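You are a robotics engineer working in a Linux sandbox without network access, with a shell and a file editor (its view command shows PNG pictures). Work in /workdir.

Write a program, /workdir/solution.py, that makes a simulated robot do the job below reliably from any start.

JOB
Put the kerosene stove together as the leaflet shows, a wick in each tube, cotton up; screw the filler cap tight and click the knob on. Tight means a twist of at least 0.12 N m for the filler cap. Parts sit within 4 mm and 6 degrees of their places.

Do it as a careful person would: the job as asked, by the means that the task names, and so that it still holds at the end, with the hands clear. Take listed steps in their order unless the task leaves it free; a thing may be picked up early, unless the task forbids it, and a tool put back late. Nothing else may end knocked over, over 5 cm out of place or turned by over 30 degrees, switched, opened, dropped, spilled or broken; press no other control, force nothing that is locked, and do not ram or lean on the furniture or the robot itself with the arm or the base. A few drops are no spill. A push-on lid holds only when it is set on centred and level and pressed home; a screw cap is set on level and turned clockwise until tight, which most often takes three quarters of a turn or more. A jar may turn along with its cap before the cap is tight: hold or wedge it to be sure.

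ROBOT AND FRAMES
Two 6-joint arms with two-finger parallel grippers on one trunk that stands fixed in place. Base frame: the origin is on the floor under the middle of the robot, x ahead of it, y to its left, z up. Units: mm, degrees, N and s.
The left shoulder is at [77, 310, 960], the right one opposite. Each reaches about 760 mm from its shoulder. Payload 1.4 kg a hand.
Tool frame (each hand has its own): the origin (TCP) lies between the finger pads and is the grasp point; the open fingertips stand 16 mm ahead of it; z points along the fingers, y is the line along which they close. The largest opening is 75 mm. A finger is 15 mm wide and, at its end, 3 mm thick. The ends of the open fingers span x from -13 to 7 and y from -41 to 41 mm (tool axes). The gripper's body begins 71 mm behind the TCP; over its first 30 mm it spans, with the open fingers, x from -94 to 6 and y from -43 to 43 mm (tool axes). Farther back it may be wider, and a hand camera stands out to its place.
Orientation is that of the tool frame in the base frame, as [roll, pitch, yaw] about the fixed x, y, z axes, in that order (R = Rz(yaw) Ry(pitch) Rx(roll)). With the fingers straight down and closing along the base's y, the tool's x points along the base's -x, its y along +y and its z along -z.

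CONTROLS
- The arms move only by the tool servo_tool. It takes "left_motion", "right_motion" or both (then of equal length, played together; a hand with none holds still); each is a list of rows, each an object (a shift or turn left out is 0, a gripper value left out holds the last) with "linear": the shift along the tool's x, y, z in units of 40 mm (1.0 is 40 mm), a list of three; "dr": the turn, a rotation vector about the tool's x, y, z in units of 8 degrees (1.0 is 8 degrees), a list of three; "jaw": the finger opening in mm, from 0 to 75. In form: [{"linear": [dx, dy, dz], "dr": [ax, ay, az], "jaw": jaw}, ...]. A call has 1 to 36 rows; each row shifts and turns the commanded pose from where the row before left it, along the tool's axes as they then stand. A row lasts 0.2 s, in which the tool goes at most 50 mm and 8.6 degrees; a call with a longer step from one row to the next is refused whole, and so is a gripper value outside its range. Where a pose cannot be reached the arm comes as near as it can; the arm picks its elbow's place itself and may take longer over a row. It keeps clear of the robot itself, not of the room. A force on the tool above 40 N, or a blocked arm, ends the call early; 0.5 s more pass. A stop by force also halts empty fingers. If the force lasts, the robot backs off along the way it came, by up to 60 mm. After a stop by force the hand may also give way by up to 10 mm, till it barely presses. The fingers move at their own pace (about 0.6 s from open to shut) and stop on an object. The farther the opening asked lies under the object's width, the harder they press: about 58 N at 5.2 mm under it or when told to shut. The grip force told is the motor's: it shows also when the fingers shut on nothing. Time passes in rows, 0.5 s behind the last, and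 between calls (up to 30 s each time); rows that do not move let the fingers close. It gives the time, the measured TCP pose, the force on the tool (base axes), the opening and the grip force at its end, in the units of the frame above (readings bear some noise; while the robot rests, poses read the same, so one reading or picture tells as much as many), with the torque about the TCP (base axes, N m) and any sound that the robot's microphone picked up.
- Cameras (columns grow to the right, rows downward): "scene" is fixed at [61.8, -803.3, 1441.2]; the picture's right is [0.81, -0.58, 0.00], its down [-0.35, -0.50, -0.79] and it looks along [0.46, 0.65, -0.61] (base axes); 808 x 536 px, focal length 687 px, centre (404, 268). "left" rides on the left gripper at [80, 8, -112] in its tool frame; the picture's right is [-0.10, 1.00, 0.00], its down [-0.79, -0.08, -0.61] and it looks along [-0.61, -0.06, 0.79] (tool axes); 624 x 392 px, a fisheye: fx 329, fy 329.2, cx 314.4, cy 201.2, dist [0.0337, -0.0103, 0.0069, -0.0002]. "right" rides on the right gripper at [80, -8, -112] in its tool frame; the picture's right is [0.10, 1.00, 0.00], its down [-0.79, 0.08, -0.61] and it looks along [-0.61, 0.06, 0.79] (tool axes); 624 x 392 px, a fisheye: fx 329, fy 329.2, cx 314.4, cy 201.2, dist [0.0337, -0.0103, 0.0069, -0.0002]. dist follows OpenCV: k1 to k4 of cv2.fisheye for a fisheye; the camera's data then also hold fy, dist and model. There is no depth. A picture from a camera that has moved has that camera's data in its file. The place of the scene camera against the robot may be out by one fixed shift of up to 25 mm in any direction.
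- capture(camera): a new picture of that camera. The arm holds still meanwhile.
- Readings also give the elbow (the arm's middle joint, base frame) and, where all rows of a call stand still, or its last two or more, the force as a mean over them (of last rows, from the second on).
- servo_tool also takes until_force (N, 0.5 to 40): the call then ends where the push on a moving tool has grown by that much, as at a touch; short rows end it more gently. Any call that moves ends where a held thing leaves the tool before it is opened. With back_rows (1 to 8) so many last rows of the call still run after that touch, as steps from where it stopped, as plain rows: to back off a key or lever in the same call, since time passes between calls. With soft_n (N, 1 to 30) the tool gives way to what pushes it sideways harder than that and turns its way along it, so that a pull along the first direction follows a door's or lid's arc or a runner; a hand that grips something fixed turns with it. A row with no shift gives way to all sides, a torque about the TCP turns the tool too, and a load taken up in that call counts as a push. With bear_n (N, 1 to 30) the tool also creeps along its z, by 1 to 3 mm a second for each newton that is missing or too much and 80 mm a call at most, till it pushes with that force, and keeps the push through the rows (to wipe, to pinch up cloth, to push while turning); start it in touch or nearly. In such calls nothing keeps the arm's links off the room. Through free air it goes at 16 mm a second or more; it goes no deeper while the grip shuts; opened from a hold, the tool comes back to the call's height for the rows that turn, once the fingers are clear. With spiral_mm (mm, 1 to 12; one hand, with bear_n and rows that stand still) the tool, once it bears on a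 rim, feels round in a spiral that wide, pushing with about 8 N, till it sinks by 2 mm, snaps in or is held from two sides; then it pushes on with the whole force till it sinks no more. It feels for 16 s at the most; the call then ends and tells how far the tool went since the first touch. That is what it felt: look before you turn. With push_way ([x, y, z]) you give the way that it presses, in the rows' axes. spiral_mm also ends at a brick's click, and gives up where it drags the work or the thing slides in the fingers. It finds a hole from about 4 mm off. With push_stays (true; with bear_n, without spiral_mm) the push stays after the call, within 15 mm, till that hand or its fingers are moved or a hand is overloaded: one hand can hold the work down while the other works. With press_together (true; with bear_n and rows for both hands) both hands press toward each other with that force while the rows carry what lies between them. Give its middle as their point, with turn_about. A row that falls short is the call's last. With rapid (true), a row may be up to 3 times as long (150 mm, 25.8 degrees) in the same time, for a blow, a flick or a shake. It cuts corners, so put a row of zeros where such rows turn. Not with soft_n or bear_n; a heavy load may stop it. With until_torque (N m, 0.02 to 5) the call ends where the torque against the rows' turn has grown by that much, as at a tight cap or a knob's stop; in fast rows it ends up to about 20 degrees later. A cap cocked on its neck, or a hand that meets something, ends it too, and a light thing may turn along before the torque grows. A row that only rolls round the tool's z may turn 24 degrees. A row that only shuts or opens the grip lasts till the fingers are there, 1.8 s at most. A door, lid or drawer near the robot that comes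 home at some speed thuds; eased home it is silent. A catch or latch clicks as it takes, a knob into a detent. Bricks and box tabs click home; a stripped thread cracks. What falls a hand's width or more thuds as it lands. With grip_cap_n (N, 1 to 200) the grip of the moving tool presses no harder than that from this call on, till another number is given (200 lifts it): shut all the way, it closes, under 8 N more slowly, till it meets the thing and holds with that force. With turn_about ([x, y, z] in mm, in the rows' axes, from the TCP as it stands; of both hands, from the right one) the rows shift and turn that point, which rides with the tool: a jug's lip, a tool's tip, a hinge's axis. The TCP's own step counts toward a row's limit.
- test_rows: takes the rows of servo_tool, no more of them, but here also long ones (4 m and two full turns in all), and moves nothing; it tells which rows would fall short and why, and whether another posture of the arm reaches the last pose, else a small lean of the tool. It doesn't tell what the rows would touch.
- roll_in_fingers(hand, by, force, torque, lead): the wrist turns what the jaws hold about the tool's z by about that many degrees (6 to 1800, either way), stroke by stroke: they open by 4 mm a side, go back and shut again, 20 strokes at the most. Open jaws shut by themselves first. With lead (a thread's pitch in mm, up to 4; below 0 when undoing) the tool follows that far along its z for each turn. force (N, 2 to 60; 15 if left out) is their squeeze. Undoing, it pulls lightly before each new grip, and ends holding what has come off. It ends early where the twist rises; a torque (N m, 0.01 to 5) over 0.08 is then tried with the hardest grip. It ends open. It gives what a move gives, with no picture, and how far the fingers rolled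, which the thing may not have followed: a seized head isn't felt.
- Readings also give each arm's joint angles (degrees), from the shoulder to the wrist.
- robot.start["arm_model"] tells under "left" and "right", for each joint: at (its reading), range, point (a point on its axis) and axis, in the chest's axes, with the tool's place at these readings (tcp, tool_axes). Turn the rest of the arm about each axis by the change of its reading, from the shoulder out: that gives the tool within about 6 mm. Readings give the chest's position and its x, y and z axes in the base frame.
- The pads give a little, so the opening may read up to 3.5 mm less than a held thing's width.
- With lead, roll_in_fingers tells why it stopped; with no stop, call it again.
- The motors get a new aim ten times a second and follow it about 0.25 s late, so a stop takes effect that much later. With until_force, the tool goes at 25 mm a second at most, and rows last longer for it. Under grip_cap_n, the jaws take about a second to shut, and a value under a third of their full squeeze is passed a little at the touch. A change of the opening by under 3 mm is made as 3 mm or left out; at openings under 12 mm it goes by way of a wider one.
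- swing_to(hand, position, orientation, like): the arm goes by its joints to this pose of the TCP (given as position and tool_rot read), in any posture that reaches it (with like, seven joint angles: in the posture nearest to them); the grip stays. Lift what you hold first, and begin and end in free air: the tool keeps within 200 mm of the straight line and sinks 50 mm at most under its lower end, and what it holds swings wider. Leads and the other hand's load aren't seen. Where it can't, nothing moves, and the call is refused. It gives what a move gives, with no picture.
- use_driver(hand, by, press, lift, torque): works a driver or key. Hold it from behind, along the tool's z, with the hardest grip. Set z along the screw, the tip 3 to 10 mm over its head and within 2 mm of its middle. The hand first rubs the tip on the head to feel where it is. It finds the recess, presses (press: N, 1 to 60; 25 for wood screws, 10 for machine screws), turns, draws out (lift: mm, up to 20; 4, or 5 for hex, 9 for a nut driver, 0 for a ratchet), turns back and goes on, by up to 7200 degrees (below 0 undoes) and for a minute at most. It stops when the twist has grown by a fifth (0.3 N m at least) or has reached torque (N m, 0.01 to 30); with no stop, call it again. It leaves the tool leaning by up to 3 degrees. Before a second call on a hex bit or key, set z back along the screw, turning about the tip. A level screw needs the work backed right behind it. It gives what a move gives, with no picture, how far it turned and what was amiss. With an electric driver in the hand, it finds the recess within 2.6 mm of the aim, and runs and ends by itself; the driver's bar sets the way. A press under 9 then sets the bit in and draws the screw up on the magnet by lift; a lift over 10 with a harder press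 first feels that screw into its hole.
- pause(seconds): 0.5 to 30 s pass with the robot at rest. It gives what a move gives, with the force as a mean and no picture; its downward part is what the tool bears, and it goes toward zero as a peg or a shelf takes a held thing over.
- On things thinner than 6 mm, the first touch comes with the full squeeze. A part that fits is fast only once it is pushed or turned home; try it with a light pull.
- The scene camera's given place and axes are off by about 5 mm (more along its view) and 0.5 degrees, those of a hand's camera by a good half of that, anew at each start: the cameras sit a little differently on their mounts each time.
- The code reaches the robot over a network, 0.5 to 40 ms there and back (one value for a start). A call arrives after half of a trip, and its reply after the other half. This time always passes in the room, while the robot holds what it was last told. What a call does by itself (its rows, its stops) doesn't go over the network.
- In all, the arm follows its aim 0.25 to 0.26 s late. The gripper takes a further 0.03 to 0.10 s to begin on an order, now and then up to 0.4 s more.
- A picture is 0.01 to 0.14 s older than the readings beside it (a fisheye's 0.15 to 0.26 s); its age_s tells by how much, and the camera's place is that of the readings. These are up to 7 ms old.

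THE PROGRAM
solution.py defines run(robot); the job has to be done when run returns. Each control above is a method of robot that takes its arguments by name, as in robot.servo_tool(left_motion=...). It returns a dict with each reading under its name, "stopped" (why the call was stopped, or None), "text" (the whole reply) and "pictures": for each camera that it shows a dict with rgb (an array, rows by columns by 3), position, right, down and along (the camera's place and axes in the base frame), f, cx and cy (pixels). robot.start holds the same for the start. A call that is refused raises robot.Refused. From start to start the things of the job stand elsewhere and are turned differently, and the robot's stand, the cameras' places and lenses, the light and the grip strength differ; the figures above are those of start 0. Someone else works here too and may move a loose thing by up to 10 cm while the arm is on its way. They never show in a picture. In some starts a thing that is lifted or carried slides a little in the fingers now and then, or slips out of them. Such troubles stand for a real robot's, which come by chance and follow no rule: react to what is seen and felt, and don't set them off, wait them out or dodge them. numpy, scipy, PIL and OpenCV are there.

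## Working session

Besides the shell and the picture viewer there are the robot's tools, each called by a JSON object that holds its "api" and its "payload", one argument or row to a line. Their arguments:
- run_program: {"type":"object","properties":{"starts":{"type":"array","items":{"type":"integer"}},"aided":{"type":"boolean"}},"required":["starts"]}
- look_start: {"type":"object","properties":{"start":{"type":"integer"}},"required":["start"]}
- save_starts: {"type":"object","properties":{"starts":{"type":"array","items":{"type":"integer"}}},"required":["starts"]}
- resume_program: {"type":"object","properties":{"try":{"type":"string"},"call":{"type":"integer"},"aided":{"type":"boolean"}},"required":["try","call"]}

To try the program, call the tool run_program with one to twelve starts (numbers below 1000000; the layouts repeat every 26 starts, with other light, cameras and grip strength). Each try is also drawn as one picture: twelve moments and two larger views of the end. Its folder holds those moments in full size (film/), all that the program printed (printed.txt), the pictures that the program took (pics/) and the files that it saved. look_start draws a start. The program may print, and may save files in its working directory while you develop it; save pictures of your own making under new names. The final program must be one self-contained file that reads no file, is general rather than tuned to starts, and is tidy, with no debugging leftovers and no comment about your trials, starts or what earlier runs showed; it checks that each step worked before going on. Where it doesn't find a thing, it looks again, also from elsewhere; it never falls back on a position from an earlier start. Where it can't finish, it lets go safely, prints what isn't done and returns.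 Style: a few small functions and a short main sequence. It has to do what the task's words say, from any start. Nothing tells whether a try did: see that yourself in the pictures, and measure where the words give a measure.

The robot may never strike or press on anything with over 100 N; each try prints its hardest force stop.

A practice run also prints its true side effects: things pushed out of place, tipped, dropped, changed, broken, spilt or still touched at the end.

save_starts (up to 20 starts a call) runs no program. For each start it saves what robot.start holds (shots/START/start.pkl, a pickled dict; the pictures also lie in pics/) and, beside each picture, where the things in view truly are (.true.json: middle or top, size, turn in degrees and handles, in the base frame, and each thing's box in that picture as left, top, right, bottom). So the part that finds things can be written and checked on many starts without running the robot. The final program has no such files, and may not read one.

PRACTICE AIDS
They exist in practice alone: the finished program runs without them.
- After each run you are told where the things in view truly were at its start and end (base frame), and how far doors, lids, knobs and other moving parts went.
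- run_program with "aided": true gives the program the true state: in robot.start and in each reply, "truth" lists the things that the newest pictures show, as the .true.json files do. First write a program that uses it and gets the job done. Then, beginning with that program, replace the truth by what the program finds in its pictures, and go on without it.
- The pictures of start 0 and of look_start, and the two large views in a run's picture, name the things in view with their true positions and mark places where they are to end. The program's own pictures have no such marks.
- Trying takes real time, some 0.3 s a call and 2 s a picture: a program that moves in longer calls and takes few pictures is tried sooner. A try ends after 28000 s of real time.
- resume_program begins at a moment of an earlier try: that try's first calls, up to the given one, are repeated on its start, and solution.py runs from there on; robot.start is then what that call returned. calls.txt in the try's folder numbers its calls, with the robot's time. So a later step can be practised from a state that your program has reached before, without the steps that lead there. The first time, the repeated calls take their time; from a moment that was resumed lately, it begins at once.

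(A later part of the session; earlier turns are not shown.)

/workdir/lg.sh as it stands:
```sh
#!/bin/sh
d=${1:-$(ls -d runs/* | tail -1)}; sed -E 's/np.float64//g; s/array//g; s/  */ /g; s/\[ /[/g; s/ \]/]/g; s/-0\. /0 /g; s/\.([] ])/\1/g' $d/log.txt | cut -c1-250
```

```bash
cd /workdir && ./lg.sh runs/026_start29 | awk '/> plan c[0-9]* wick 3/{f=1} f' | head -48 | cut -c1-140
```

```text
> plan c375 wick 3
< plan 0.5s right pick(yaw 80 lean 40) place(yaw 30 lean 40) pad [0 0 42] w 9.0+16 final True [15.4 37 75.5]
> pick c375 wick 3 right
 p118 c377 r wick 3 0.65 0.67 d [0.3 0.4 0.1 0 0 0] at [-160.4 145.3 25.9] true[0.4 -0.3 0.1] t0/0
 p119 c381 r wick 3 0.65 0.66 d [-0.1 -0.1 0.1 0 0 -0] at [-160.3 145.2 26.1] true[0.3 -0.2 -0.1] t0/0
 p120 c383 r wick 3 0.65 0.69 d [0 0 -0.1 0 0 -0] at [-160.3 145.2 26] true[0.3 -0.2 0] t0/0
 p121 c387 r wick 3 0.47 0.51 d [0.3 0.7 0.1 0.6 -0.4 0] at [-159 144.3 64.5] true[0 -0.3 -0.5] t0/0
< pick 24.7s width 8.9 force 22.9
> insert c387 wick 3 right
 p122 c391 l wick 3 0.36 0.32 d [-0.7 0 0.1 0 0.4 -0] at [14.6 34.3 145.5] true[-0.1 -1.5 3.5] t1/1
 p123 c392 r wick 3 0.64 0.60 d [0.6 -0.2 0.5 -0.2 -0.8 -0] at [15.4 33.9 147.8] true[-1 -1 1.2] t1/0
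 p124 c396 l wick 3 0.62 0.62 d [-0.5 0 0.1 0 0.4 -0] at [14 35.9 134.3] true[0.4 -0.5 0.7] t0/1
 p125 c397 r wick 3 0.58 0.50 d [0.3 -0.1 0.2 -0.1 -0.4 0] at [14.6 35.3 134.2] true[-1.4 0 0.8] t0/0
 p126 c399 l wick 3 0.60 0.63 d [-0.2 0 0.1 0 0 -0] at [13.8 36.8 133.5] true[-0.7 0 0.5] t0/0
 p127 c400 r wick 3 0.59 0.62 d [0.2 -0.1 0 -0.1 -0.2 0] at [13.6 37.1 133.5] true[-0.5 0.5 0.5] t0/0
 p128 c402 l wick 3 0.56 0.57 d [-0.1 0 0 0 0 0] at [14 37.1 109.4] true[0 -0.1 1.6] t0/0
 p129 c403 r wick 3 0.37 0.54 d [2.7 0.2 9.8 0.6 0.2 0] at [16.9 38.2 119.7] true[-3 -1.4 -8.7] t0/0
 p130 c409 l wick 3 0.53 0.66 d [-1.2 0 0.2 0 -0.1 0] at [13.5 37.8 132.1] true[0.3 -0.2 -8.1] t2/0
 p131 c410 r wick 3 0.52 0.64 d [0 -0.1 0.1 -0.1 0.2 0] at [14.2 37.2 133.2] true[-0.5 0.2 -9.2] t2/0
 p132 c414 l wick 3 0.52 0.50 d [0.2 0 0 0 -0.7 0] at [13.3 38 133] true[-0.6 0 -9] t2/0
 p133 c415 r wick 3 0.54 0.69 d [-0.1 0 -0.2 0 0.6 -0] at [13.6 38 133.4] true[-0.9 -0.2 -9.4] t2/0
 p134 c417 l wick 3 0.37 0.36 d [0 0 0 0 0.1 -0] at [14 38.4 112.5] true[-0.3 -0.3 -8.5] t3/0
 p135 c418 r wick 3 0.37 0.63 d [-2.4 0 15.4 -0.2 5.3 -0.1] at [14.3 38.3 128] true[-0.8 -0.5 -24] t3/5
 p136 c424 l wick 3 0.30 0.44 d [0 0 0 0 0 -0] at [12.9 37.1 132.3] true[0.7 1.3 -24.3] t3/0
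 p137 c425 r wick 3 0.58 0.54 d [0 0 -0.1 0 -2.3 0] at [12.3 37.5 132] true[1.2 0.6 -24] t3/2
 p138 c430 l wick 3 0.36 0.52 d [1.5 0 -1 0 -1 0] at [13.8 39.3 131.5] true[0.7 0.4 -23.5] t1/1
 p139 c431 r wick 3 0.60 0.61 d [0 0.1 1.6 0 -1.9 0] at [13.4 38.5 132.9] true[1 1 -24.9] t1/2
 p140 c433 l wick 3 0.12 0.22 d [0 0 0 0 0 0] at [14 38.7 124.6] true[0.6 1.1 -23.6] t1/1
 p141 c434 r wick 3 0.60 0.54 d [0 0 0.2 -0.1 1 -0] at [14.7 39.3 125.7] true[-0.2 0.4 -24.7] t1/0
 p142 c438 l wick 3 0.37 0.56 d [0.8 0 -4.2 0.1 -1.4 0] at [13.7 39.6 128.2] true[0.8 0.3 -20.2] t1/1
 p143 c439 r wick 3 0.46 0.60 d [-0.4 -0.1 0.3 -0.1 2 0] at [14.5 39.4 128.3] true[-0.1 0.3 -20.3] t1/1
 p144 c441 l wick 3 0.14 0.17 d [0 0 0 0 0 0] at [13.7 39.4 119.8] true[0.8 0.7 -18.8] t1/1
 p145 c442 r wick 3 0.56 0.59 d [0 0 0.1 0 0.2 0] at [14.6 39.4 121.6] true[-0.1 0.5 -20.6] t1/1
 p146 c448 l wick 3 0.40 0.56 d [0.9 0 -3.9 0.1 -2 0] at [13.4 39.3 127.9] true[1.2 0.7 -15.9] t1/2
 p147 c449 r wick 3 0.52 0.69 d [7.6 0.3 9.9 0.2 -10.4 0.1] at [16 40.5 137.4] true[-1.6 -0.7 -25.4] t1/12
 p148 c454 l wick 3 0.19 0.24 d [0 0 0 0 0 -0] at [19.1 42.4 136.4] true[-3.7 -2.3 -25.4] t5/2
 p149 c455 r wick 3 0.68 0.67 d [1.3 -0.1 0.2 0 -1.1 0] at [20.7 42.7 136.3] true[-5 -2.7 -25.3] t5/3
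 p150 c460 l wick 3 0.24 0.28 d [0 0 0 0 0 0] at [17.5 41 135.3] true[-4 -1.9 -25.3] t1/1
 p151 c461 r wick 3 0.66 0.65 d [0.4 0 0.2 0 0 -0] at [18.1 41.5 134.8] true[-4.4 -2.5 -24.8] t1/1
 p152 c466 l wick 3 0.24 0.21 d [0 0 0 0 0 -0] at [17.7 42.1 135.7] true[-4.3 -1.9 -24.7] t1/1
 p153 c467 r wick 3 0.64 0.60 d [0.6 0 0 0 -0.3 0] at [18.2 42.2 135.6] true[-4.6 -2.1 -24.6] t1/1
 p154 c469 l wick 3 0.40 0.45 d [0 0 0 0 0.1 -0] at [17.5 41.6 125.5] true[-4 -1.3 -23.5] t2/2
 p155 c470 r wick 3 0.57 0.57 d [0.1 0 0 0 0.1 -0] at [17.9 41.6 127.1] true[-4.4 -1.5 -25.1] t2/2
PRINT the wick 3 does not go in; trying again
> retreat c471
> set_down c475 wick 3 right
 p156 c478 r wick 3 0.34 0.45 d [0 0 0 0 0 -0] at [-168.9 144 66.8] true[-0.1 -3 -26.8] t1/2
 p157 c484 r wick 3 0.40 0.67 d [3.9 0 5.5 -0.2 -2.7 0] at [-157.3 169.8 59] true[-1.7 -12.8 -26] t42/9
```

```bash
cd /workdir && ./lg.sh runs/026_start51 | grep -v identify | awk '/> plan c[0-9]* inner/{f=1} f' | head -36 | cut -c1-150;  ./lg.sh runs/026_start48 | grep -A9 "> plan c[0-9]* inner" | grep "< plan\|< pick"
```

```text
> plan c465 inner sleeve
< plan 9.7s right pick(yaw -89 lean 50) place(yaw 118 lean -40) pad [-1.9 0 65.7] w 58.0+16 final False [-149.9 58.9 88]
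> pick c465 inner sleeve right
 p158 c468 r inner sleeve 0.50 0.51 d [0.1 -1.6 1.2 -0.5 0 0] at [-3 -483.5 17.7] true[1 2.5 -0.7] t90/90
 p159 c472 r inner sleeve 0.62 0.63 d [0.2 -0.5 -0.1 0 0 0] at [-2 -482.5 17.2] true[0 1.5 -0.2] t90/90
 p160 c475 r inner sleeve 0.69 0.69 d [0.1 0.3 0.1 0 0 0] at [-1.6 -482.6 17.1] true[-0.4 1.6 -0.1] t90/90
 p161 c479 r inner sleeve 0.67 0.67 d [-0.3 -1.2 0.5 -1 0.1 -0] at [-0.6 -482.5 58.4] true[0.6 1.5 -0.4] t90/90
< pick 32.8s width 57.0 force 49.9
> set_down c479 inner sleeve right
 p162 c483 r inner sleeve 0.78 0.78 d [0.1 0 0 0 -0.1 -0] at [-147.6 59.3 82.4] true[0.6 0.7 -3.4] t178/178
 p163 c489 r inner sleeve 0.77 0.77 d [0 0 0.1 0 0 -0] at [-147.4 59.9 52.6] true[0.4 0.1 -1.6] t179/180
> plan c496 inner sleeve
< plan 3.0s right pick(yaw 8 lean 20) place(yaw 30 lean 20) pad [0 0 76] w 58.0+16 final True [1 -0.1 75.5]
> pick c496 inner sleeve right
 p164 c498 r inner sleeve 0.71 0.71 d [1.4 -1.3 0.1 0 0 -0] at [-148.4 57.9 44.1] true[0.4 0.1 -0.1] t180/0
 p165 c504 r inner sleeve 0.68 0.67 d [0 0 0 0 0 0] at [-148.4 57.9 44.2] true[0.4 0.1 -0.2] t180/0
 p166 c506 r inner sleeve 0.67 0.67 d [0 0 0 0 0 0] at [-148.4 57.9 44.1] true[0.4 0.1 -0.1] t180/0
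 p167 c509 r inner sleeve 0.67 0.67 d [-0.2 0 0.4 -0.1 0.2 0] at [-146.8 57.7 83.9] true[-0.2 0.3 0.1] t180/0
< pick 30.9s width 58.2 force 50.3
> insert c509 inner sleeve right
 p168 c512 l inner sleeve 0.90 0.89 d [-0.2 0 0.1 0 0.1 -0] at [4.1 1.3 193.6] true[-0.8 0.6 -0.6] t179/1
 p169 c513 r inner sleeve 0.84 0.83 d [0.2 0 -0.3 0 -0.2 -0] at [4 1.4 193.4] true[-0.5 0.4 -0.4] t179/1
 p170 c519 l inner sleeve 0.83 0.82 d [-0.2 0 0.1 0 0.1 0] at [2 0.3 176.8] true[0.8 -0.4 -1.8] t180/0
 p171 c520 r inner sleeve 0.82 0.83 d [-0.2 0 -0.4 0 0.1 -0] at [2.4 -0.4 176.2] true[0.5 0.3 -1.2] t180/0
 p172 c526 l inner sleeve 0.84 0.83 d [0.2 0 0 0 -0.1 -0] at [3.3 1.9 153.4] true[-0.1 0 -1.4] t180/1
 p173 c527 r inner sleeve 0.81 0.82 d [-0.5 0.1 -0.6 0.1 0.2 0] at [2.7 1.8 152.8] true[0.3 0.2 -0.8] t180/0
 p174 c532 l inner sleeve 0.82 0.79 d [0.1 0 0 0 0 0] at [3.9 1.2 153.3] true[-0.7 0.7 -1.3] t180/0
 p175 c533 r inner sleeve 0.81 0.81 d [-0.4 0 -0.5 0 0.1 -0] at [3.5 1 152.7] true[-0.4 1 -0.7] t180/0
 p176 c538 l inner sleeve 0.79 0.77 d [-0.1 0 0.2 0 0.1 -0] at [3.7 0.3 154.4] true[-0.4 0.7 -1.4] t180/0
 p177 c539 r inner sleeve 0.79 0.79 d [-0.3 0 -0.6 0 0 0] at [3.2 0.2 153.7] true[0 0.8 -0.7] t180/0
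 p178 c544 l inner sleeve 0.82 0.80 d [0 0 0.1 0 0 -0] at [4.5 1.4 154.3] true[-0.1 0.6 -1.3] t180/0
 p179 c545 r inner sleeve 0.80 0.81 d [-0.5 0 -0.7 0 0.2 -0] at [4.3 0.9 153.4] true[0 1 -0.4] t180/0
 p180 c547 l inner sleeve 0.81 0.85 d [-0.4 0 0.3 0 0.2 -0] at [5.6 2.2 147.6] true[-0.1 -0.1 -1.6] t177/3
 p181 c548 r inner sleeve 0.83 0.82 d [-0.4 -0.1 -0.7 0 0 -0] at [5.3 1.6 146.6] true[0 0.4 -0.6] t177/3
 p182 c550 l inner sleeve 0.87 0.86 d [0.3 0 0 0 -0.1 -0] at [2.6 0.3 152.4] true[-1.2 1.6 -1.4] t180/0
 p183 c551 r inner sleeve 0.79 0.80 d [-0.4 0 -0.6 0 0.2 -0] at [1.6 0.7 151.9] true[0.6 1.2 -0.9] t180/0
< plan 0.3s right pick(yaw 97 lean -30) place(yaw -0 lean 60) pad [-2.6 0 77.5] w 58.0+16 final True [-0.3 -0.3 75.5]
< pick 23.4s width 57.0 force 53.4
```

```bash
cd /workdir && ls && cat mk.sh && wc -l src/* && cat src/a_math.py src/b_shapes.py
```

```text
arm0.py
ba.py
baf.py
base.py
core.py
dev.py
ed.py
err8.pkl
exp1.py
exp2.py
exp3.py
fake.py
geo.json
geo0.py
hyp0.pkl
hyp1.pkl
lg.sh
log.txt
mk.sh
off.py
pics
replay.py
runs
see0.py
shapefit.py
shots
sm.sh
solution.py
src
src_ok025
src_old1
start0
t1.py
t10.py
t11.py
t12.py
t13.py
t14.py
t15.py
t16.py
t17.py
t18.py
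t19.py
t2.py
t20.py
t21.py
t22.py
t23.py
t24.py
t25.py
t26.py
t27.py
t3.py
t4.py
t5.py
t6.py
t7.py
t8.py
t9.py
tools.py
v
x1.py
x10.py
x2.py
x3.py
x4.py
x5.py
x6.py
x7.py
x8.py
x9.py
xcommon.py
xlax.py
xlog.py
xrun.py
xsend.py
zo.py
#!/bin/sh
# ./mk.sh            -> final solution.py ;  ./mk.sh extra.py ... -> core + extras
cd /workdir; cat src/[a-z]_*.py > core.py; cat core.py "$@" > solution.py; python3 -c "import ast;ast.parse(open('solution.py').read())"
   88 src/a_math.py
  176 src/b_shapes.py
  132 src/c_see.py
  113 src/d_world.py
  243 src/e_arm.py
   71 src/e_parts.py
  165 src/f_find.py
   93 src/g_plan.py
  146 src/h_move.py
  100 src/i_main.py
 1327 total
"""Assembles the kerosene stove: knob, filler cap, wicks, sleeves, spreader, shield, pan support.

Lengths are in mm and angles in degrees. The world frame lies on the work board under the stove.
"""
from itertools import product

import cv2
import numpy as np
from numpy.linalg import inv, norm
from scipy.sparse.csgraph import dijkstra
from scipy.spatial import ConvexHull
from scipy.spatial.transform import Rotation

X, Y, Z = np.eye(3)
RAD = np.pi / 180
BUNCH = 16


class Trouble(Exception):
    """A step did not go as it should."""


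# ---------------------------------------------------------------- geometry

def frame(shift=(0, 0, 0), turn=(0, 0, 0)):
    """Rigid transforms from shifts and rotation vectors, which broadcast."""
    shift, turn = np.broadcast_arrays(np.asarray(shift, float), np.asarray(turn, float))
    m = np.tile(np.eye(4), shift.shape[:-1] + (1, 1))
    m[..., :3, :3] = Rotation.from_rotvec(turn.reshape(-1, 3) * RAD).as_matrix().reshape(m[..., :3, :3].shape)
    m[..., :3, 3] = shift
    return m


def spin(axis, angle):
    return frame(turn=np.multiply.outer(angle, axis))


def twist(v):
    return frame(v[..., :3], v[..., 3:])


def untwist(m):
    return np.r_[m[:3, 3], Rotation.from_matrix(m[:3, :3]).as_rotvec(degrees=True)]


def adjoint(m):
    """Carries a twist from frame m to the frame that m is given in."""
    r = m[:3, :3]
    return np.block([[r, np.cross(m[:3, 3], r.T).T * RAD], [0 * r, r]])


def apply(m, points):
    return points @ np.swapaxes(m[..., :3, :3], -1, -2) + m[..., None, :3, 3]


def unit(v):
    return v / (norm(v, axis=-1, keepdims=True) + 1e-12)


def polar(radius, angle):
    return radius * np.cos(angle * RAD), radius * np.sin(angle * RAD)


def grid(*axes):
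    return np.stack(np.meshgrid(*axes, indexing='ij'), -1).reshape(-1, len(axes)).astype(float)


def bunches(points):
    """Points in bunches of near neighbours, each led by its most central one."""
    if len(points) <= BUNCH:
        return np.resize(points[norm(points - points.mean(0), axis=1).argsort()], (1, BUNCH, 3))
    points, half = points[points[:, np.ptp(points, axis=0).argmax()].argsort()], -len(points) // (2 * BUNCH) * -BUNCH
    return np.r_[bunches(points[:half]), bunches(points[half:])]


def pointing(place, yaw, pitch):
    """Tool pose: fingers down, leant away from the camera's side by pitch, then turned by yaw."""
    return frame(place) @ spin(Z, yaw) @ spin(Y, 180 - np.asarray(pitch, float))


def raised(pose, height):
    return frame(np.multiply.outer(height, Z)) @ pose


def tilt_of(pose):
    return np.arccos(np.clip(pose[..., 2, 2], -1, 1)) / RAD


# ---------------------------------------------------------------- shapes

# Mean and spread of (green - red, yellow - blue, brightness), in log units.
PAINTS = {
    'air': ((-.06, .17, 5.0), (.15, .2, .5)),
    'board': ((-.03, .15, 5.35), (.04, .07, .22)),
    'side': ((-.13, .31, 4.8), (.05, .08, .25)),
    'wood': ((-.26, .45, 4.9), (.1, .13, .28)),
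    'cup': ((-.21, .5, 4.6), (.06, .13, .34)),
    'hand': ((-.05, .13, 4.1), (.05, .08, .5)),
    'green': ((.32, .19, 4.4), (.14, .09, .3)),
    'leaf': ((.33, .17, 4.7), (.15, .09, .3)),
    'moss': ((.5, .14, 4.15), (.12, .09, .25)),
    'brass': ((-.26, 1.2, 4.5), (.12, .32, .45)),
    'gilt': ((-.2, 1.1, 4.75), (.13, .4, .45)),
    'bore': ((-.4, 1.55, 3.7), (.1, .45, .4)),
    'red': ((-.95, .62, 4.7), (.28, .2, .32)),
    'hole': ((-1.35, .85, 3.7), (.45, .3, .5)),
    'black': ((-.06, .17, 4.1), (.05, .09, .35)),
    'steel': ((-.06, .21, 4.75), (.06, .09, .33)),
    'dotted': ((-.08, .24, 4.7), (.06, .1, .33)),
    'inside': ((-.06, .2, 4.35), (.05, .07, .3)),
    'rim': ((-.02, .1, 5.15), (.05, .09, .4)),
    'disc': ((0, .06, 5.2), (.04, .06, .3)),
    'tin': ((-.1, .28, 4.6), (.06, .11, .3)),
    'cotton': ((-.08, .24, 4.95), (.05, .1, .4)),
}
PAINT = {name: k for k, name in enumerate(PAINTS)}
HUE, HUE_SPREAD = np.array(list(PAINTS.values())).transpose(1, 0, 2)
BACKGROUND = [PAINT[name] for name in ('air', 'board', 'side', 'wood')]


def beads(lengths, gap):
    """Evenly spaced fractions along pieces of these lengths, and the piece that each lies on."""
    n = np.round(lengths / gap).astype(int)
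    piece = np.repeat(np.arange(len(n)), n)
    return piece, (np.arange(n.sum()) - (np.cumsum(n) - n)[piece] + .5) / n[piece]


class Shape:
    """A body of lathes (x, y, [(radius, z, paint), ...]) and convex blocks (corners, paint)."""

    def __init__(self, lathes=(), blocks=()):
        self.bands = np.reshape([(x, y, a[0], a[1], b[0], b[1] + 1e-3 * (a[1] == b[1]), PAINT[a[2]])
                                 for x, y, line in lathes for a, b in zip(line, line[1:])], (-1, 7))
        self.rings = np.reshape([(x, y, *v[:2]) for x, y, line in lathes for v in line], (-1, 4))
        self.tubes = [(x, y, *np.sort([v[:2] for v in line], 0)[[0, -1]].T) for x, y, line in lathes]
        self.blocks, edges = [], []
        for corners, paint in blocks:
            hull = ConvexHull(corners)
            faces = hull.equations
            self.blocks.append((np.unique(faces.round(5), axis=0), PAINT[paint]))
            edges += [hull.points[np.delete(hull.simplices[i], k)] for (i, k), j in np.ndenumerate(hull.neighbors)
                      if j > i and faces[i, :3] @ faces[j, :3] < .99]
        self.edges = np.reshape(edges, (-1, 2, 3))
        points = self.outline(1e4 * X, 4)[0]
        self.middle = (points.min(0) + points.max(0)) / 2
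        self.radius = norm(points - self.middle, axis=1).max() + 2

    def outline(self, eye, gap):
        """Points and tangents on the edges, and on the silhouettes as seen from the eye."""
        x, y, r0, z0, r1, z1, _ = self.bands.T
        cos = (r0 + (eye[2] - z0) * (r1 - r0) / (z1 - z0)) / np.hypot(eye[0] - x, eye[1] - y)
        lines = [self.edges]
        for side in (1, -1):
            a = np.arctan2(eye[1] - y, eye[0] - x) + side * np.arccos(np.clip(cos, -1, 1))
            ends = [np.c_[x + r * np.cos(a), y + r * np.sin(a), z] for r, z in ((r0, z0), (r1, z1))]
            lines.append(np.stack(ends, 1)[abs(cos) < 1])
        lines = np.concatenate(lines)
        span = lines[:, 1] - lines[:, 0]
        i, t = beads(norm(span, axis=1), gap)
        j, a = beads(2 * np.pi * self.rings[:, 2], gap)
        (x, y, r, z), (c, s) = self.rings[j].T, polar(1, 360 * a)
        return (np.r_[lines[i, 0] + t[:, None] * span[i], np.c_[x + r * c, y + r * s, z]],
                np.r_[unit(span[i]), np.c_[-s, c, 0 * a]])

    def cast(self, eye, rays):
        """Distance along each ray from the eye to the body, and the paint that it meets."""
        x, y, r0, z0, r1, z1, paints = self.bands.T[..., None]
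        dx, dy, dz = rays.T
        slope = (r1 - r0) / (z1 - z0)
        x, y, r = eye[0] - x, eye[1] - y, r0 + slope * (eye[2] - z0)
        a, b = dx * dx + dy * dy - (slope * dz) ** 2, x * dx + y * dy - r * slope * dz
        disc = b * b - a * (x * x + y * y - r * r)
        hits, paints = [], [*paints[:, 0]] * 2
        for side in (1, -1):
            t = (side * np.sqrt(abs(disc)) - b) / a
            z = eye[2] + t * dz
            hits += [*np.where((disc > 0) & (t > 0) & ((z - z0) * (z - z1) <= 0), t, np.inf)]
        for faces, paint in self.blocks:
            along = faces[:, :3] @ rays.T + 1e-12
            t = -(faces[:, :3] @ eye + faces[:, 3])[:, None] / along
            enter, leave = np.where(along < 0, t, -np.inf).max(0), np.where(along > 0, t, np.inf).min(0)
            hits.append(np.where((enter < leave) & (enter > 0), enter, np.inf))
            paints.append(paint)
        return np.min(hits, 0), np.array(paints, int)[np.argmin(hits, 0)]

    def distance(self, points):
        """How far points lie outside the body, on the safe side."""
        gaps = [(faces[:, :3] @ points.T + faces[:, 3:]).max(0) for faces, _ in self.blocks]
        for x, y, (r0, r1), (z0, z1) in self.tubes:
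            r, z = np.hypot(points[:, 0] - x, points[:, 1] - y), points[:, 2]
            dr, dz = np.maximum(r - r1, r0 - r if r0 else -r1), np.maximum(z0 - z, z - z1)
            gaps.append(np.where((dr > 0) & (dz > 0), np.hypot(dr, dz), np.maximum(dr, dz)))
        return np.min(gaps, 0)

    def skin(self, gap):
        """Points all over the surface."""
        eyes = 1e4 * np.c_[(*polar(1, np.arange(0, 180, 15)), np.zeros(12))]
        points = [self.outline(eye, gap)[0] for eye in eyes]
        for faces, _ in self.blocks:
            own = points[0][(points[0] @ faces[:, :3].T + faces[:, 3]).max(1) < .1]
            cloud = grid(*[np.arange(a, b + 1, gap) for a, b in zip(own.min(0), own.max(0))])
            points.append(cloud[abs((cloud @ faces[:, :3].T + faces[:, 3]).max(1) + gap / 2) <= gap / 2 + .1])
        points = np.concatenate(points)
        return points[np.unique((points / gap * 1.5).round(), axis=0, return_index=True)[1]]


def pipe(x, y, outer, inner, z0, z1, paint, lip=None, bore=None):
    return x, y, [(outer, z0, paint), (outer, z1, lip or paint), (inner, z1, bore or paint),
                  (inner, z0, lip or paint), (outer, z0, paint)]


def finger(side):
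    cuts = [grid((back, 6.4), (side * inner, side * outer), (z,)) for z, back, inner, outer in
            ((15.9, -6, 0, 2.8), (-10.6, -27.7, .5, 7.5), (-49.6, -65, 3.8, 23.7), (-66, -90, 3.8, 23.7))]
    return Shape(blocks=[(np.r_[a, b], 'hand') for a, b in zip(cuts, cuts[1:])])


TABLE_TOP, PAN_FLOOR, NECK_SHOULDER, TUBE_TOP, POST_SHOULDER = -12, 75.5, 84.2, 103.2, 195.2
TUBES = [polar(40, 22.5 + 45 * k) for k in range(8)]
POSTS = [polar(90, 120 * k) for k in range(3)]
CUPS = [(-160, 69 + 38 * k) for k in range(8)]
NECK, PIN = polar(94.1, 162), polar(122.3, 207)

STOVE = Shape(
    [(0, 0, [(110, 0, 'green'), (115, 5, 'green'), (115, 45.7, 'green'), (105.8, 56.4, 'green'), (0, 62, '')]),
     (0, 0, [(0, 69.6, 'steel'), (74.8, 69.6, 'steel'), (74.8, PAN_FLOOR, 'steel'), (0, PAN_FLOOR, '')]),
     pipe(0, 0, 74.8, 72.3, PAN_FLOOR, 83, 'steel', 'rim'),
     (*NECK, [(11.5, 56, 'steel'), (11.5, 84.2, 'steel'), (9.85, 84.2, 'brass'), (9.85, 94.4, 'brass'),
              (7.6, 94.4, 'inside'), (0, 94.4, '')]),
     (*PIN, [(3.3, 66, 'steel'), (3.3, 79, 'steel'), (0, 79, '')])]
    + [pipe(*at, 7.9, 5.85, PAN_FLOOR, TUBE_TOP, 'brass', bore='bore') for at in TUBES]
    + [(*at, [(6.1, 56, 'green'), (6.1, POST_SHOULDER, 'green'), (3.5, POST_SHOULDER, 'steel'),
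              (3.5, 203, 'steel'), (1.5, 207, 'steel'), (0, 207, '')]) for at in POSTS],
    [(apply(spin(Z, 207), grid((50, 130.6), (-5, 5), (63, 66))), 'steel')])
BOARD = Shape([pipe(*at, 9.7, 6.5, 0, 14, 'cup') for at in CUPS],
              [(grid((-215, 125), (-420, 420), (-.02, 0)), 'board'),
               (grid((-215, 125), (-420, 420), (TABLE_TOP, -.02)), 'side')])
TABLE = Shape(blocks=[(grid((-245, 400), (-900, 900), (-60, TABLE_TOP)), 'wood')])
LEAFLET = Shape(blocks=[(grid((160, 400), (-100, 520), (TABLE_TOP, 260)), 'air')])
STAND = Shape([(60, y, [(65, 856, 'hand'), (65, 1100, 'hand'), (0, 1100, '')]) for y in (300, -300)],
              [(grid((-95, 162), (-425, 425), (700, 856)), 'hand')])
FINGERS = {side: finger(side) for side in (1, -1)}
HAND = Shape([(-44, 0, [(0, -205, 'hand'), (32, -205, 'hand'), (32, -100, '')])],
             [(grid((-94, 10), (-46, 46), (-102, -65)), 'hand'), (grid((-98, -70), (-18, 18), (-138, -102)), 'hand'),
              (grid((-15, 80), (-12, 12), (-133, -114)), 'hand')])
CAMERA = Shape(blocks=[(grid((-15, 15), (-15, 15), (-28, 2)), 'hand')])
FOREARM = Shape([(0, 0, [(0, -30, 'hand'), (42, -30, 'hand'), (42, 290, 'hand'), (0, 290, '')])])

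WICK = Shape([(0, 0, [(0, 0, 'tin'), (3.5, 0, 'tin'), (5, 2, 'tin'), (5, 28, 'cotton'), (4.6, 29, 'cotton'),
                      (4.6, 51.5, 'cotton'), (0, 52, '')])])
KNOB = Shape([(0, 0, [(0, 14, 'hole'), (4.3, 14, 'hole'), (4.3, 0, 'red'), (10.7, 0, 'red'), (10.8, 16, 'red'),
                      (11.3, 22, 'red'), (8.5, 28, 'red'), (0, 28, '')])])
CAP = Shape([(0, 0, [(0, 14, 'bore'), (11, 14, 'bore'), (11, 0, 'brass'), (15.1, 0, 'brass'), (15.1, 15, 'brass'),
                     (13.6, 18, 'gilt'), (0, 18, '')])])
INNER = Shape([pipe(0, 0, 29.7, 27.8, 0, 88, 'dotted', 'rim', 'inside')])
OUTER = Shape([pipe(0, 0, 52, 50.2, 0, 96, 'dotted', 'rim', 'inside')])
SHIELD = Shape([pipe(0, 0, 69.1, 67.1, 0, 112, 'green', 'leaf', 'moss')])
SPREADER = Shape([(0, 0, [(0, 0, 'inside'), (26.5, 0, 'inside'), (26.5, 8, 'inside'), (33, 8, 'disc'),
                          (33, 10, 'disc'), (7, 13.5, '')]),
                  (0, 0, [(7, 13.5, 'steel'), (7, 25.5, 'steel'), (5.5, 28, 'disc'), (0, 28, '')])])
SUPPORT = Shape([pipe(0, 0, 103, 98.5, 0, 11, 'black')] + [pipe(*at, 8.4, 4.5, 0, 11.5, 'black') for at in POSTS],
                [(apply(spin(Z, a), grid((38.6, 102), (-1.7, 1.7), (4, 25))), 'black') for a in range(30, 360, 60)])
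```

```bash
cd /workdir && cat src/c_see.py src/d_world.py
```

```text
# ---------------------------------------------------------------- pictures

class Picture:
    """A picture from a hand's fisheye camera."""

    def __init__(self, data, camera):
        self.camera = camera
        self.rgb = data['rgb'].astype(np.float32)
        red, green, blue = np.log(self.rgb + 8).transpose(2, 0, 1)
        self.hue = np.dstack([green - red, (red + green) / 2 - blue, (red + green + blue) / 3])
        strokes = np.uint8([np.eye(11), np.eye(11)[::-1], np.eye(11)[[5] * 11], np.eye(11)[[5] * 11].T])
        around = np.min([cv2.morphologyEx(green, cv2.MORPH_CLOSE, stroke) for stroke in strokes], 0)
        self.looks = np.dstack([self.hue, cv2.GaussianBlur(np.float32(around - green > .25), (0, 0), 5)])
        self.focal, self.centre = np.array([data['f'], data['fy']]), np.array([data['cx'], data['cy']])
        self.lens = np.r_[data['dist'][::-1], 1]

    def project(self, points):
        r = norm(points[..., :2], axis=-1, keepdims=True) + 1e-9
        angle = np.arctan2(r, points[..., 2:])
        return self.centre + self.focal * points[..., :2] / r * angle * np.polyval(self.lens, angle ** 2)

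    def rays(self, pixels):
        xy = (pixels - self.centre) / self.focal
        angle = bent = norm(xy, axis=-1, keepdims=True) + 1e-9
        for _ in range(5):
            angle = bent / np.polyval(self.lens, angle ** 2)
        return np.concatenate([xy / bent * np.sin(angle), np.cos(angle)], -1)

    def holds(self, pixels):
        half = np.array(self.rgb.shape[1::-1]) / 2
        return (abs(pixels - half) < half - 4).all(-1)


def sample(image, pixels):
    flat = np.float32(pixels).reshape(-1, 2)
    rows = np.resize(flat, (len(flat) // 1024 + 1, 1024, 2))
    values = cv2.remap(image, rows, None, cv2.INTER_LINEAR, borderMode=cv2.BORDER_REPLICATE)
    return values.reshape(-1, image.shape[2])[:len(flat)].reshape(*pixels.shape[:-1], image.shape[2])


def likeness(looks, paint):
    """The log-likelihood that a paint shows this hue and this density of dark dots."""
    misses = 4 * np.log1p(((looks[..., :3] - HUE[paint]) / HUE_SPREAD[paint]) ** 2 / 7) + np.log(HUE_SPREAD[paint])
    return (paint == PAINT['dotted']) * np.minimum(200 * looks[..., 3] - 4, 5) - misses.sum(-1)


def cast(view, rays):
    """Depth and paint along rays, for a view {thing: its pose in the camera's frame}."""
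    depth, paint = np.full(len(rays), np.inf), np.zeros(len(rays), int)
    for thing, pose in view.items():
        middle = apply(pose, thing.shape.middle)[0]
        k = np.flatnonzero(middle @ middle - np.maximum(rays @ middle, 0) ** 2 < thing.shape.radius ** 2)
        if len(k):
            d, p = thing.shape.cast(inv(pose)[:3, 3], rays[k] @ pose[:3, :3])
            paint[k], depth[k] = np.where(d < depth[k], p, paint[k]), np.minimum(d, depth[k])
    return depth, paint


class Contour:
    """The visible paint borders of some things, and how they shift when these things move."""

    def __init__(self, picture, view, things, spacing):
        pieces = []
        for k, thing in enumerate(things):
            pose, eye = view[thing], inv(view[thing])[:3, 3]
            own, tangent = thing.shape.outline(eye, .7 * spacing * max(norm(eye), 120) / picture.focal[0])
            moves = np.concatenate([np.broadcast_to(np.eye(3), (len(own), 3, 3)),
                                    np.cross(np.eye(3), own[:, None]) * RAD], 1)
            pieces.append((np.full(len(own), k), apply(pose, own), tangent @ pose[:3, :3].T, moves @ pose[:3, :3].T))
        owner, points, tangent, moves = map(np.concatenate, zip(*pieces))
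        pixels, depth = picture.project(points), norm(points, axis=1)
        along = picture.project(points + .1 * tangent) - pixels
        normal = unit(along)[:, ::-1] * (1, -1)
        run = np.cumsum(np.minimum(norm(np.diff(pixels, axis=0, prepend=0), axis=1) / spacing, 1)) // 1
        k = np.flatnonzero((points[:, 2] > 10) & picture.holds(pixels) & (np.diff(run, prepend=0) > 0))
        k = k[cast(view, unit(points[k]))[0] > depth[k] - 1]
        beside = np.concatenate([pixels[k] + step * normal[k] for step in (.4, 1.8, -.4, -1.8)])
        a, far_a, b, far_b = cast(view, picture.rays(beside))[1].reshape(4, -1)
        k, a, b = k[a != b], far_a[a != b], far_b[a != b]
        self.picture, self.owner, self.pixels, self.normal = picture, owner[k], pixels[k], normal[k]
        self.shift = (picture.project(points[k, None] + .01 * moves[k]) - pixels[k, None]) / .01
        weight = (HUE[a] - HUE[b]) / (HUE_SPREAD[a] ** 2 + HUE_SPREAD[b] ** 2)
        contrast = (weight * (HUE[a] - HUE[b])).sum(1)
        self.weight, self.clear = weight / (contrast[:, None] + 1e-9), contrast > 1.5

    def search(self, shift, x, rng):
        """Cross-entropy search for the unknowns x, of unit prior, that lay the contour on the picture."""
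        k = rng.permutation(np.flatnonzero(self.clear))[:400]
        if len(k) < 8:
            return x
        gain, ways = np.linalg.svd(shift[k].transpose(0, 2, 1).reshape(-1, len(x)), full_matrices=False)[1:]
        ways = ways[:max(1, min(6, (gain > np.sqrt(len(k))).sum()))]
        shift, mean, cov = ways @ shift[k], np.zeros(len(ways)), 1.5 * np.eye(len(ways))
        for blur in (3, 2.6, 2.2, 1.8, 1.4):
            hue = cv2.GaussianBlur(self.picture.hue, (0, 0), blur)
            tries = np.r_[[mean], rng.multivariate_normal(mean, cov, 400)]
            pixels, step = self.pixels[k] + np.einsum('nj,kji->nki', tries, shift), 1.3 * blur * self.normal[k]
            match = ((sample(hue, pixels + step) - sample(hue, pixels - step)) * self.weight[k]).sum(2)
            best = tries[np.argsort(.002 * (tries ** 2).sum(1) - np.clip(match, -.3, .7).mean(1))[:25]]
            mean, cov = best[:8].mean(0), np.cov(best.T) + .15 * cov
        return x + mean @ ways

    def edges(self, reach):
        """Offsets along each normal, and how much an edge at each looks like the expected one."""
        steps = np.arange(-reach - 3, reach + 3.1, .5)
        pixels = self.pixels[:, None] + steps[:, None] * self.normal[:, None]
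        along = self.normal[:, None, ::-1] * (1, -1)
        rgb, hue = (sum(sample(image, pixels + k * along) for k in (-1, 0, 1)) / 3
                    for image in (self.picture.rgb, self.picture.hue))
        slope = norm(rgb[:, 8:-2] + rgb[:, 7:-3] + rgb[:, 6:-4] - rgb[:, 4:-6] - rgb[:, 3:-7] - rgb[:, 2:-8], axis=2)
        low, mid, high = slope[:, :-2], slope[:, 1:-1], slope[:, 2:]
        match = ((hue[:, 11:-1] - hue[:, 1:-11]) * self.weight[:, None]).sum(2)
        match = np.where(self.clear[:, None], np.clip(2 * match - .2, 0, 1), .6)
        offsets = steps[6:-6] + np.clip(.25 * (high - low) / np.maximum(2 * mid - low - high, 1e-6), -1, 1)
        return offsets, ((mid >= low) & (mid > high)) * match * mid ** 2 / (mid ** 2 + 45 ** 2)

    def refine(self, shift, x, reach):
        """Draws the contour onto nearby edges; gives the unknowns x and their covariance.

        One more unknown allows for glare and blur, which make a thing look stouter or slimmer."""
        offsets, strength = self.edges(reach)
        outward = np.sign(((self.pixels - self.pixels.sum(0) / max(len(offsets), 1)) * self.normal).sum(1))
        gain, x, step = np.c_[(shift * self.normal[:, None]).sum(2), .6 * outward], np.r_[x, 0], np.zeros(len(x) + 1)
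        for width in np.linspace(reach / 2, reach / 6 + .35, 5):
            pull = strength * np.exp(-.5 * ((offsets - (gain @ step)[:, None]) / width) ** 2)
            aim, self.found = (pull * offsets).sum(1) / (pull.sum(1) + 1e-9), pull.sum(1) / (pull.sum(1) + .15)
            weight = self.found / (2.25 + width ** 2)
            cov = inv(gain.T @ (gain * weight[:, None]) + np.eye(len(x)))
            step = cov @ (gain.T @ (weight * aim) - x)
        return (x + step)[:-1], cov[:-1, :-1]


# ---------------------------------------------------------------- what is known of the room

class Thing:
    """A rigid body, posed in the frame of whatever carries it. While it is not found, its pose is None."""

    def __init__(self, world, shape, pose=None, carrier=None, spreads=np.zeros(6)):
        self.world, self.shape, self.pose, self.carrier = world, shape, pose, carrier
        self.slot = world.reserve(spreads)
        world.things.append(self)

    def place(self, change=None):
        """Its pose in the world, were the world's state changed so."""
        pose = self.pose if change is None else self.pose @ twist(change[self.slot])
        return self.carrier.place(change) @ pose if self.carrier else pose

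    def gain(self):
        """How it moves in the world as the state changes."""
        rows = self.carrier.gain() if self.carrier else np.zeros((6, len(self.world.state)))
        rows[:, self.slot] += adjoint(self.place())
        return rows

    def middle(self):
        return apply(self.place(), self.shape.middle)[0]

    def put(self, pose, spreads=0, carrier=None):
        """Forgets what was known of the thing and sets it down anew."""
        self.pose, self.carrier = pose, carrier
        self.world.cov[self.slot], self.world.cov[:, self.slot] = 0, 0
        if pose is not None:
            self.loosen(spreads)

    def loosen(self, spreads):
        """Allows for a shift and turn in the carrier's axes, about the pads that hold it or its middle."""
        pivot = PAD * Z if isinstance(self.carrier, Arm) else apply(self.pose, self.shape.middle)[0]
        root = adjoint(inv(self.pose) @ frame(pivot)) * spreads
        self.world.cov[self.slot, self.slot] += root @ root.T


class World:
    """A Kalman filter over the poses of all things, the robot's stand and the errors of its arms."""

    def __init__(self):
        self.state, self.cov = np.zeros(0), np.zeros((0, 0))
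        self.things, self.arms, self.mover, self.clicked = [], [], None, False
        self.rng = np.random.default_rng(0)
        self.stand, self.stove = Thing(self, STAND), Thing(self, STOVE)
        self.board, self.table, self.leaflet = (Thing(self, shape, frame()) for shape in (BOARD, TABLE, LEAFLET))

    def reserve(self, spreads):
        n, k = len(self.state), len(spreads)
        self.state, self.cov = np.pad(self.state, (0, k)), np.pad(self.cov, (0, k))
        self.cov[n:, n:] = np.diag(np.square(spreads))
        return slice(n, n + k)

    def found(self, skip=()):
        return [thing for thing in self.things if thing.pose is not None and thing not in skip]

    def view(self, camera, change=None):
        """Poses in the camera's frame, were the state changed so."""
        to_camera = inv(camera.place(change))
        return {thing: to_camera @ thing.place(change) for thing in self.found((camera,))}

    def match(self, picture, things, search=True):
        """Fits the things' outlines to the picture. Gives the fitted contour; nothing is learnt yet."""
        eye = picture.camera.gain()
        rows = np.concatenate([adjoint(inv(thing.place())) @ (thing.gain() - eye) for thing in things])
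        sizes, ways = np.linalg.eigh(rows @ self.cov @ rows.T)
        gain = self.cov @ rows.T @ (ways[:, sizes > 1e-6] / np.sqrt(sizes[sizes > 1e-6]))
        moves, x = (rows @ gain).reshape(len(things), 6, -1), np.zeros(gain.shape[1])
        for reach in (None, 7, 4, 2)[not search:]:
            contour = Contour(picture, self.view(picture.camera, gain @ x), things, 3 if reach else 4)
            shift = moves[contour.owner].transpose(0, 2, 1) @ contour.shift
            if reach:
                x, cov = contour.refine(shift, x, reach)
            else:
                x = contour.search(shift, x, self.rng)
        contour.change, contour.learnt = gain @ x, gain @ (np.eye(len(x)) - cov) @ gain.T
        contour.quality = contour.found.sum() / (np.where(contour.clear, 1, .7).sum() + 3)
        return contour

    def learn(self, contour):
        self.state, self.cov = self.state + contour.change, self.cov - contour.learnt
        for thing in self.found():
            thing.pose = thing.pose @ twist(self.state[thing.slot])
            self.state[thing.slot] = 0

    def see(self, picture, things, jolt=None, least=.35):
        """Learns from the picture where the things are. The first may have been jolted by such spreads."""
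        contour, cov = self.match(picture, things), self.cov.copy()
        if jolt is not None:
            things[0].loosen(jolt)
            jolted = self.match(picture, things)
            contour, self.cov = (jolted, self.cov) if jolted.quality > contour.quality + .15 else (contour, cov)
        if contour.quality > least:
            self.learn(contour)
        return contour.quality

    def clearance(self, points, radii=0, skip=(), easy=()):
        """The least gap, up to FAR, round each set of bunches of balls. Easy things may be passed closely."""
        gaps, radii = np.full(len(points), FAR), np.broadcast_to(radii, points.shape[1])
        reach = norm(points - points[:, :, :1], axis=3).max(2)
        for thing in self.found(skip):
            away = norm(points[:, :, 0] - thing.middle(), axis=2) - thing.shape.radius
            i, j = np.nonzero(away - reach - radii < gaps[:, None])
            scale, margin = (4, 2) if thing in easy else (1, 0)
            for count in (1, BUNCH):
                own = apply(inv(thing.place()), points[i, j, :count].reshape(-1, 3))
                gap = thing.shape.distance(own).reshape(-1, count).min(1) - radii[j] - margin
                np.minimum.at(gaps, i, gap * scale)
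                i, j = np.array([i, j])[:, (gap - reach[i, j]) * scale < gaps[i]]
        return gaps
```

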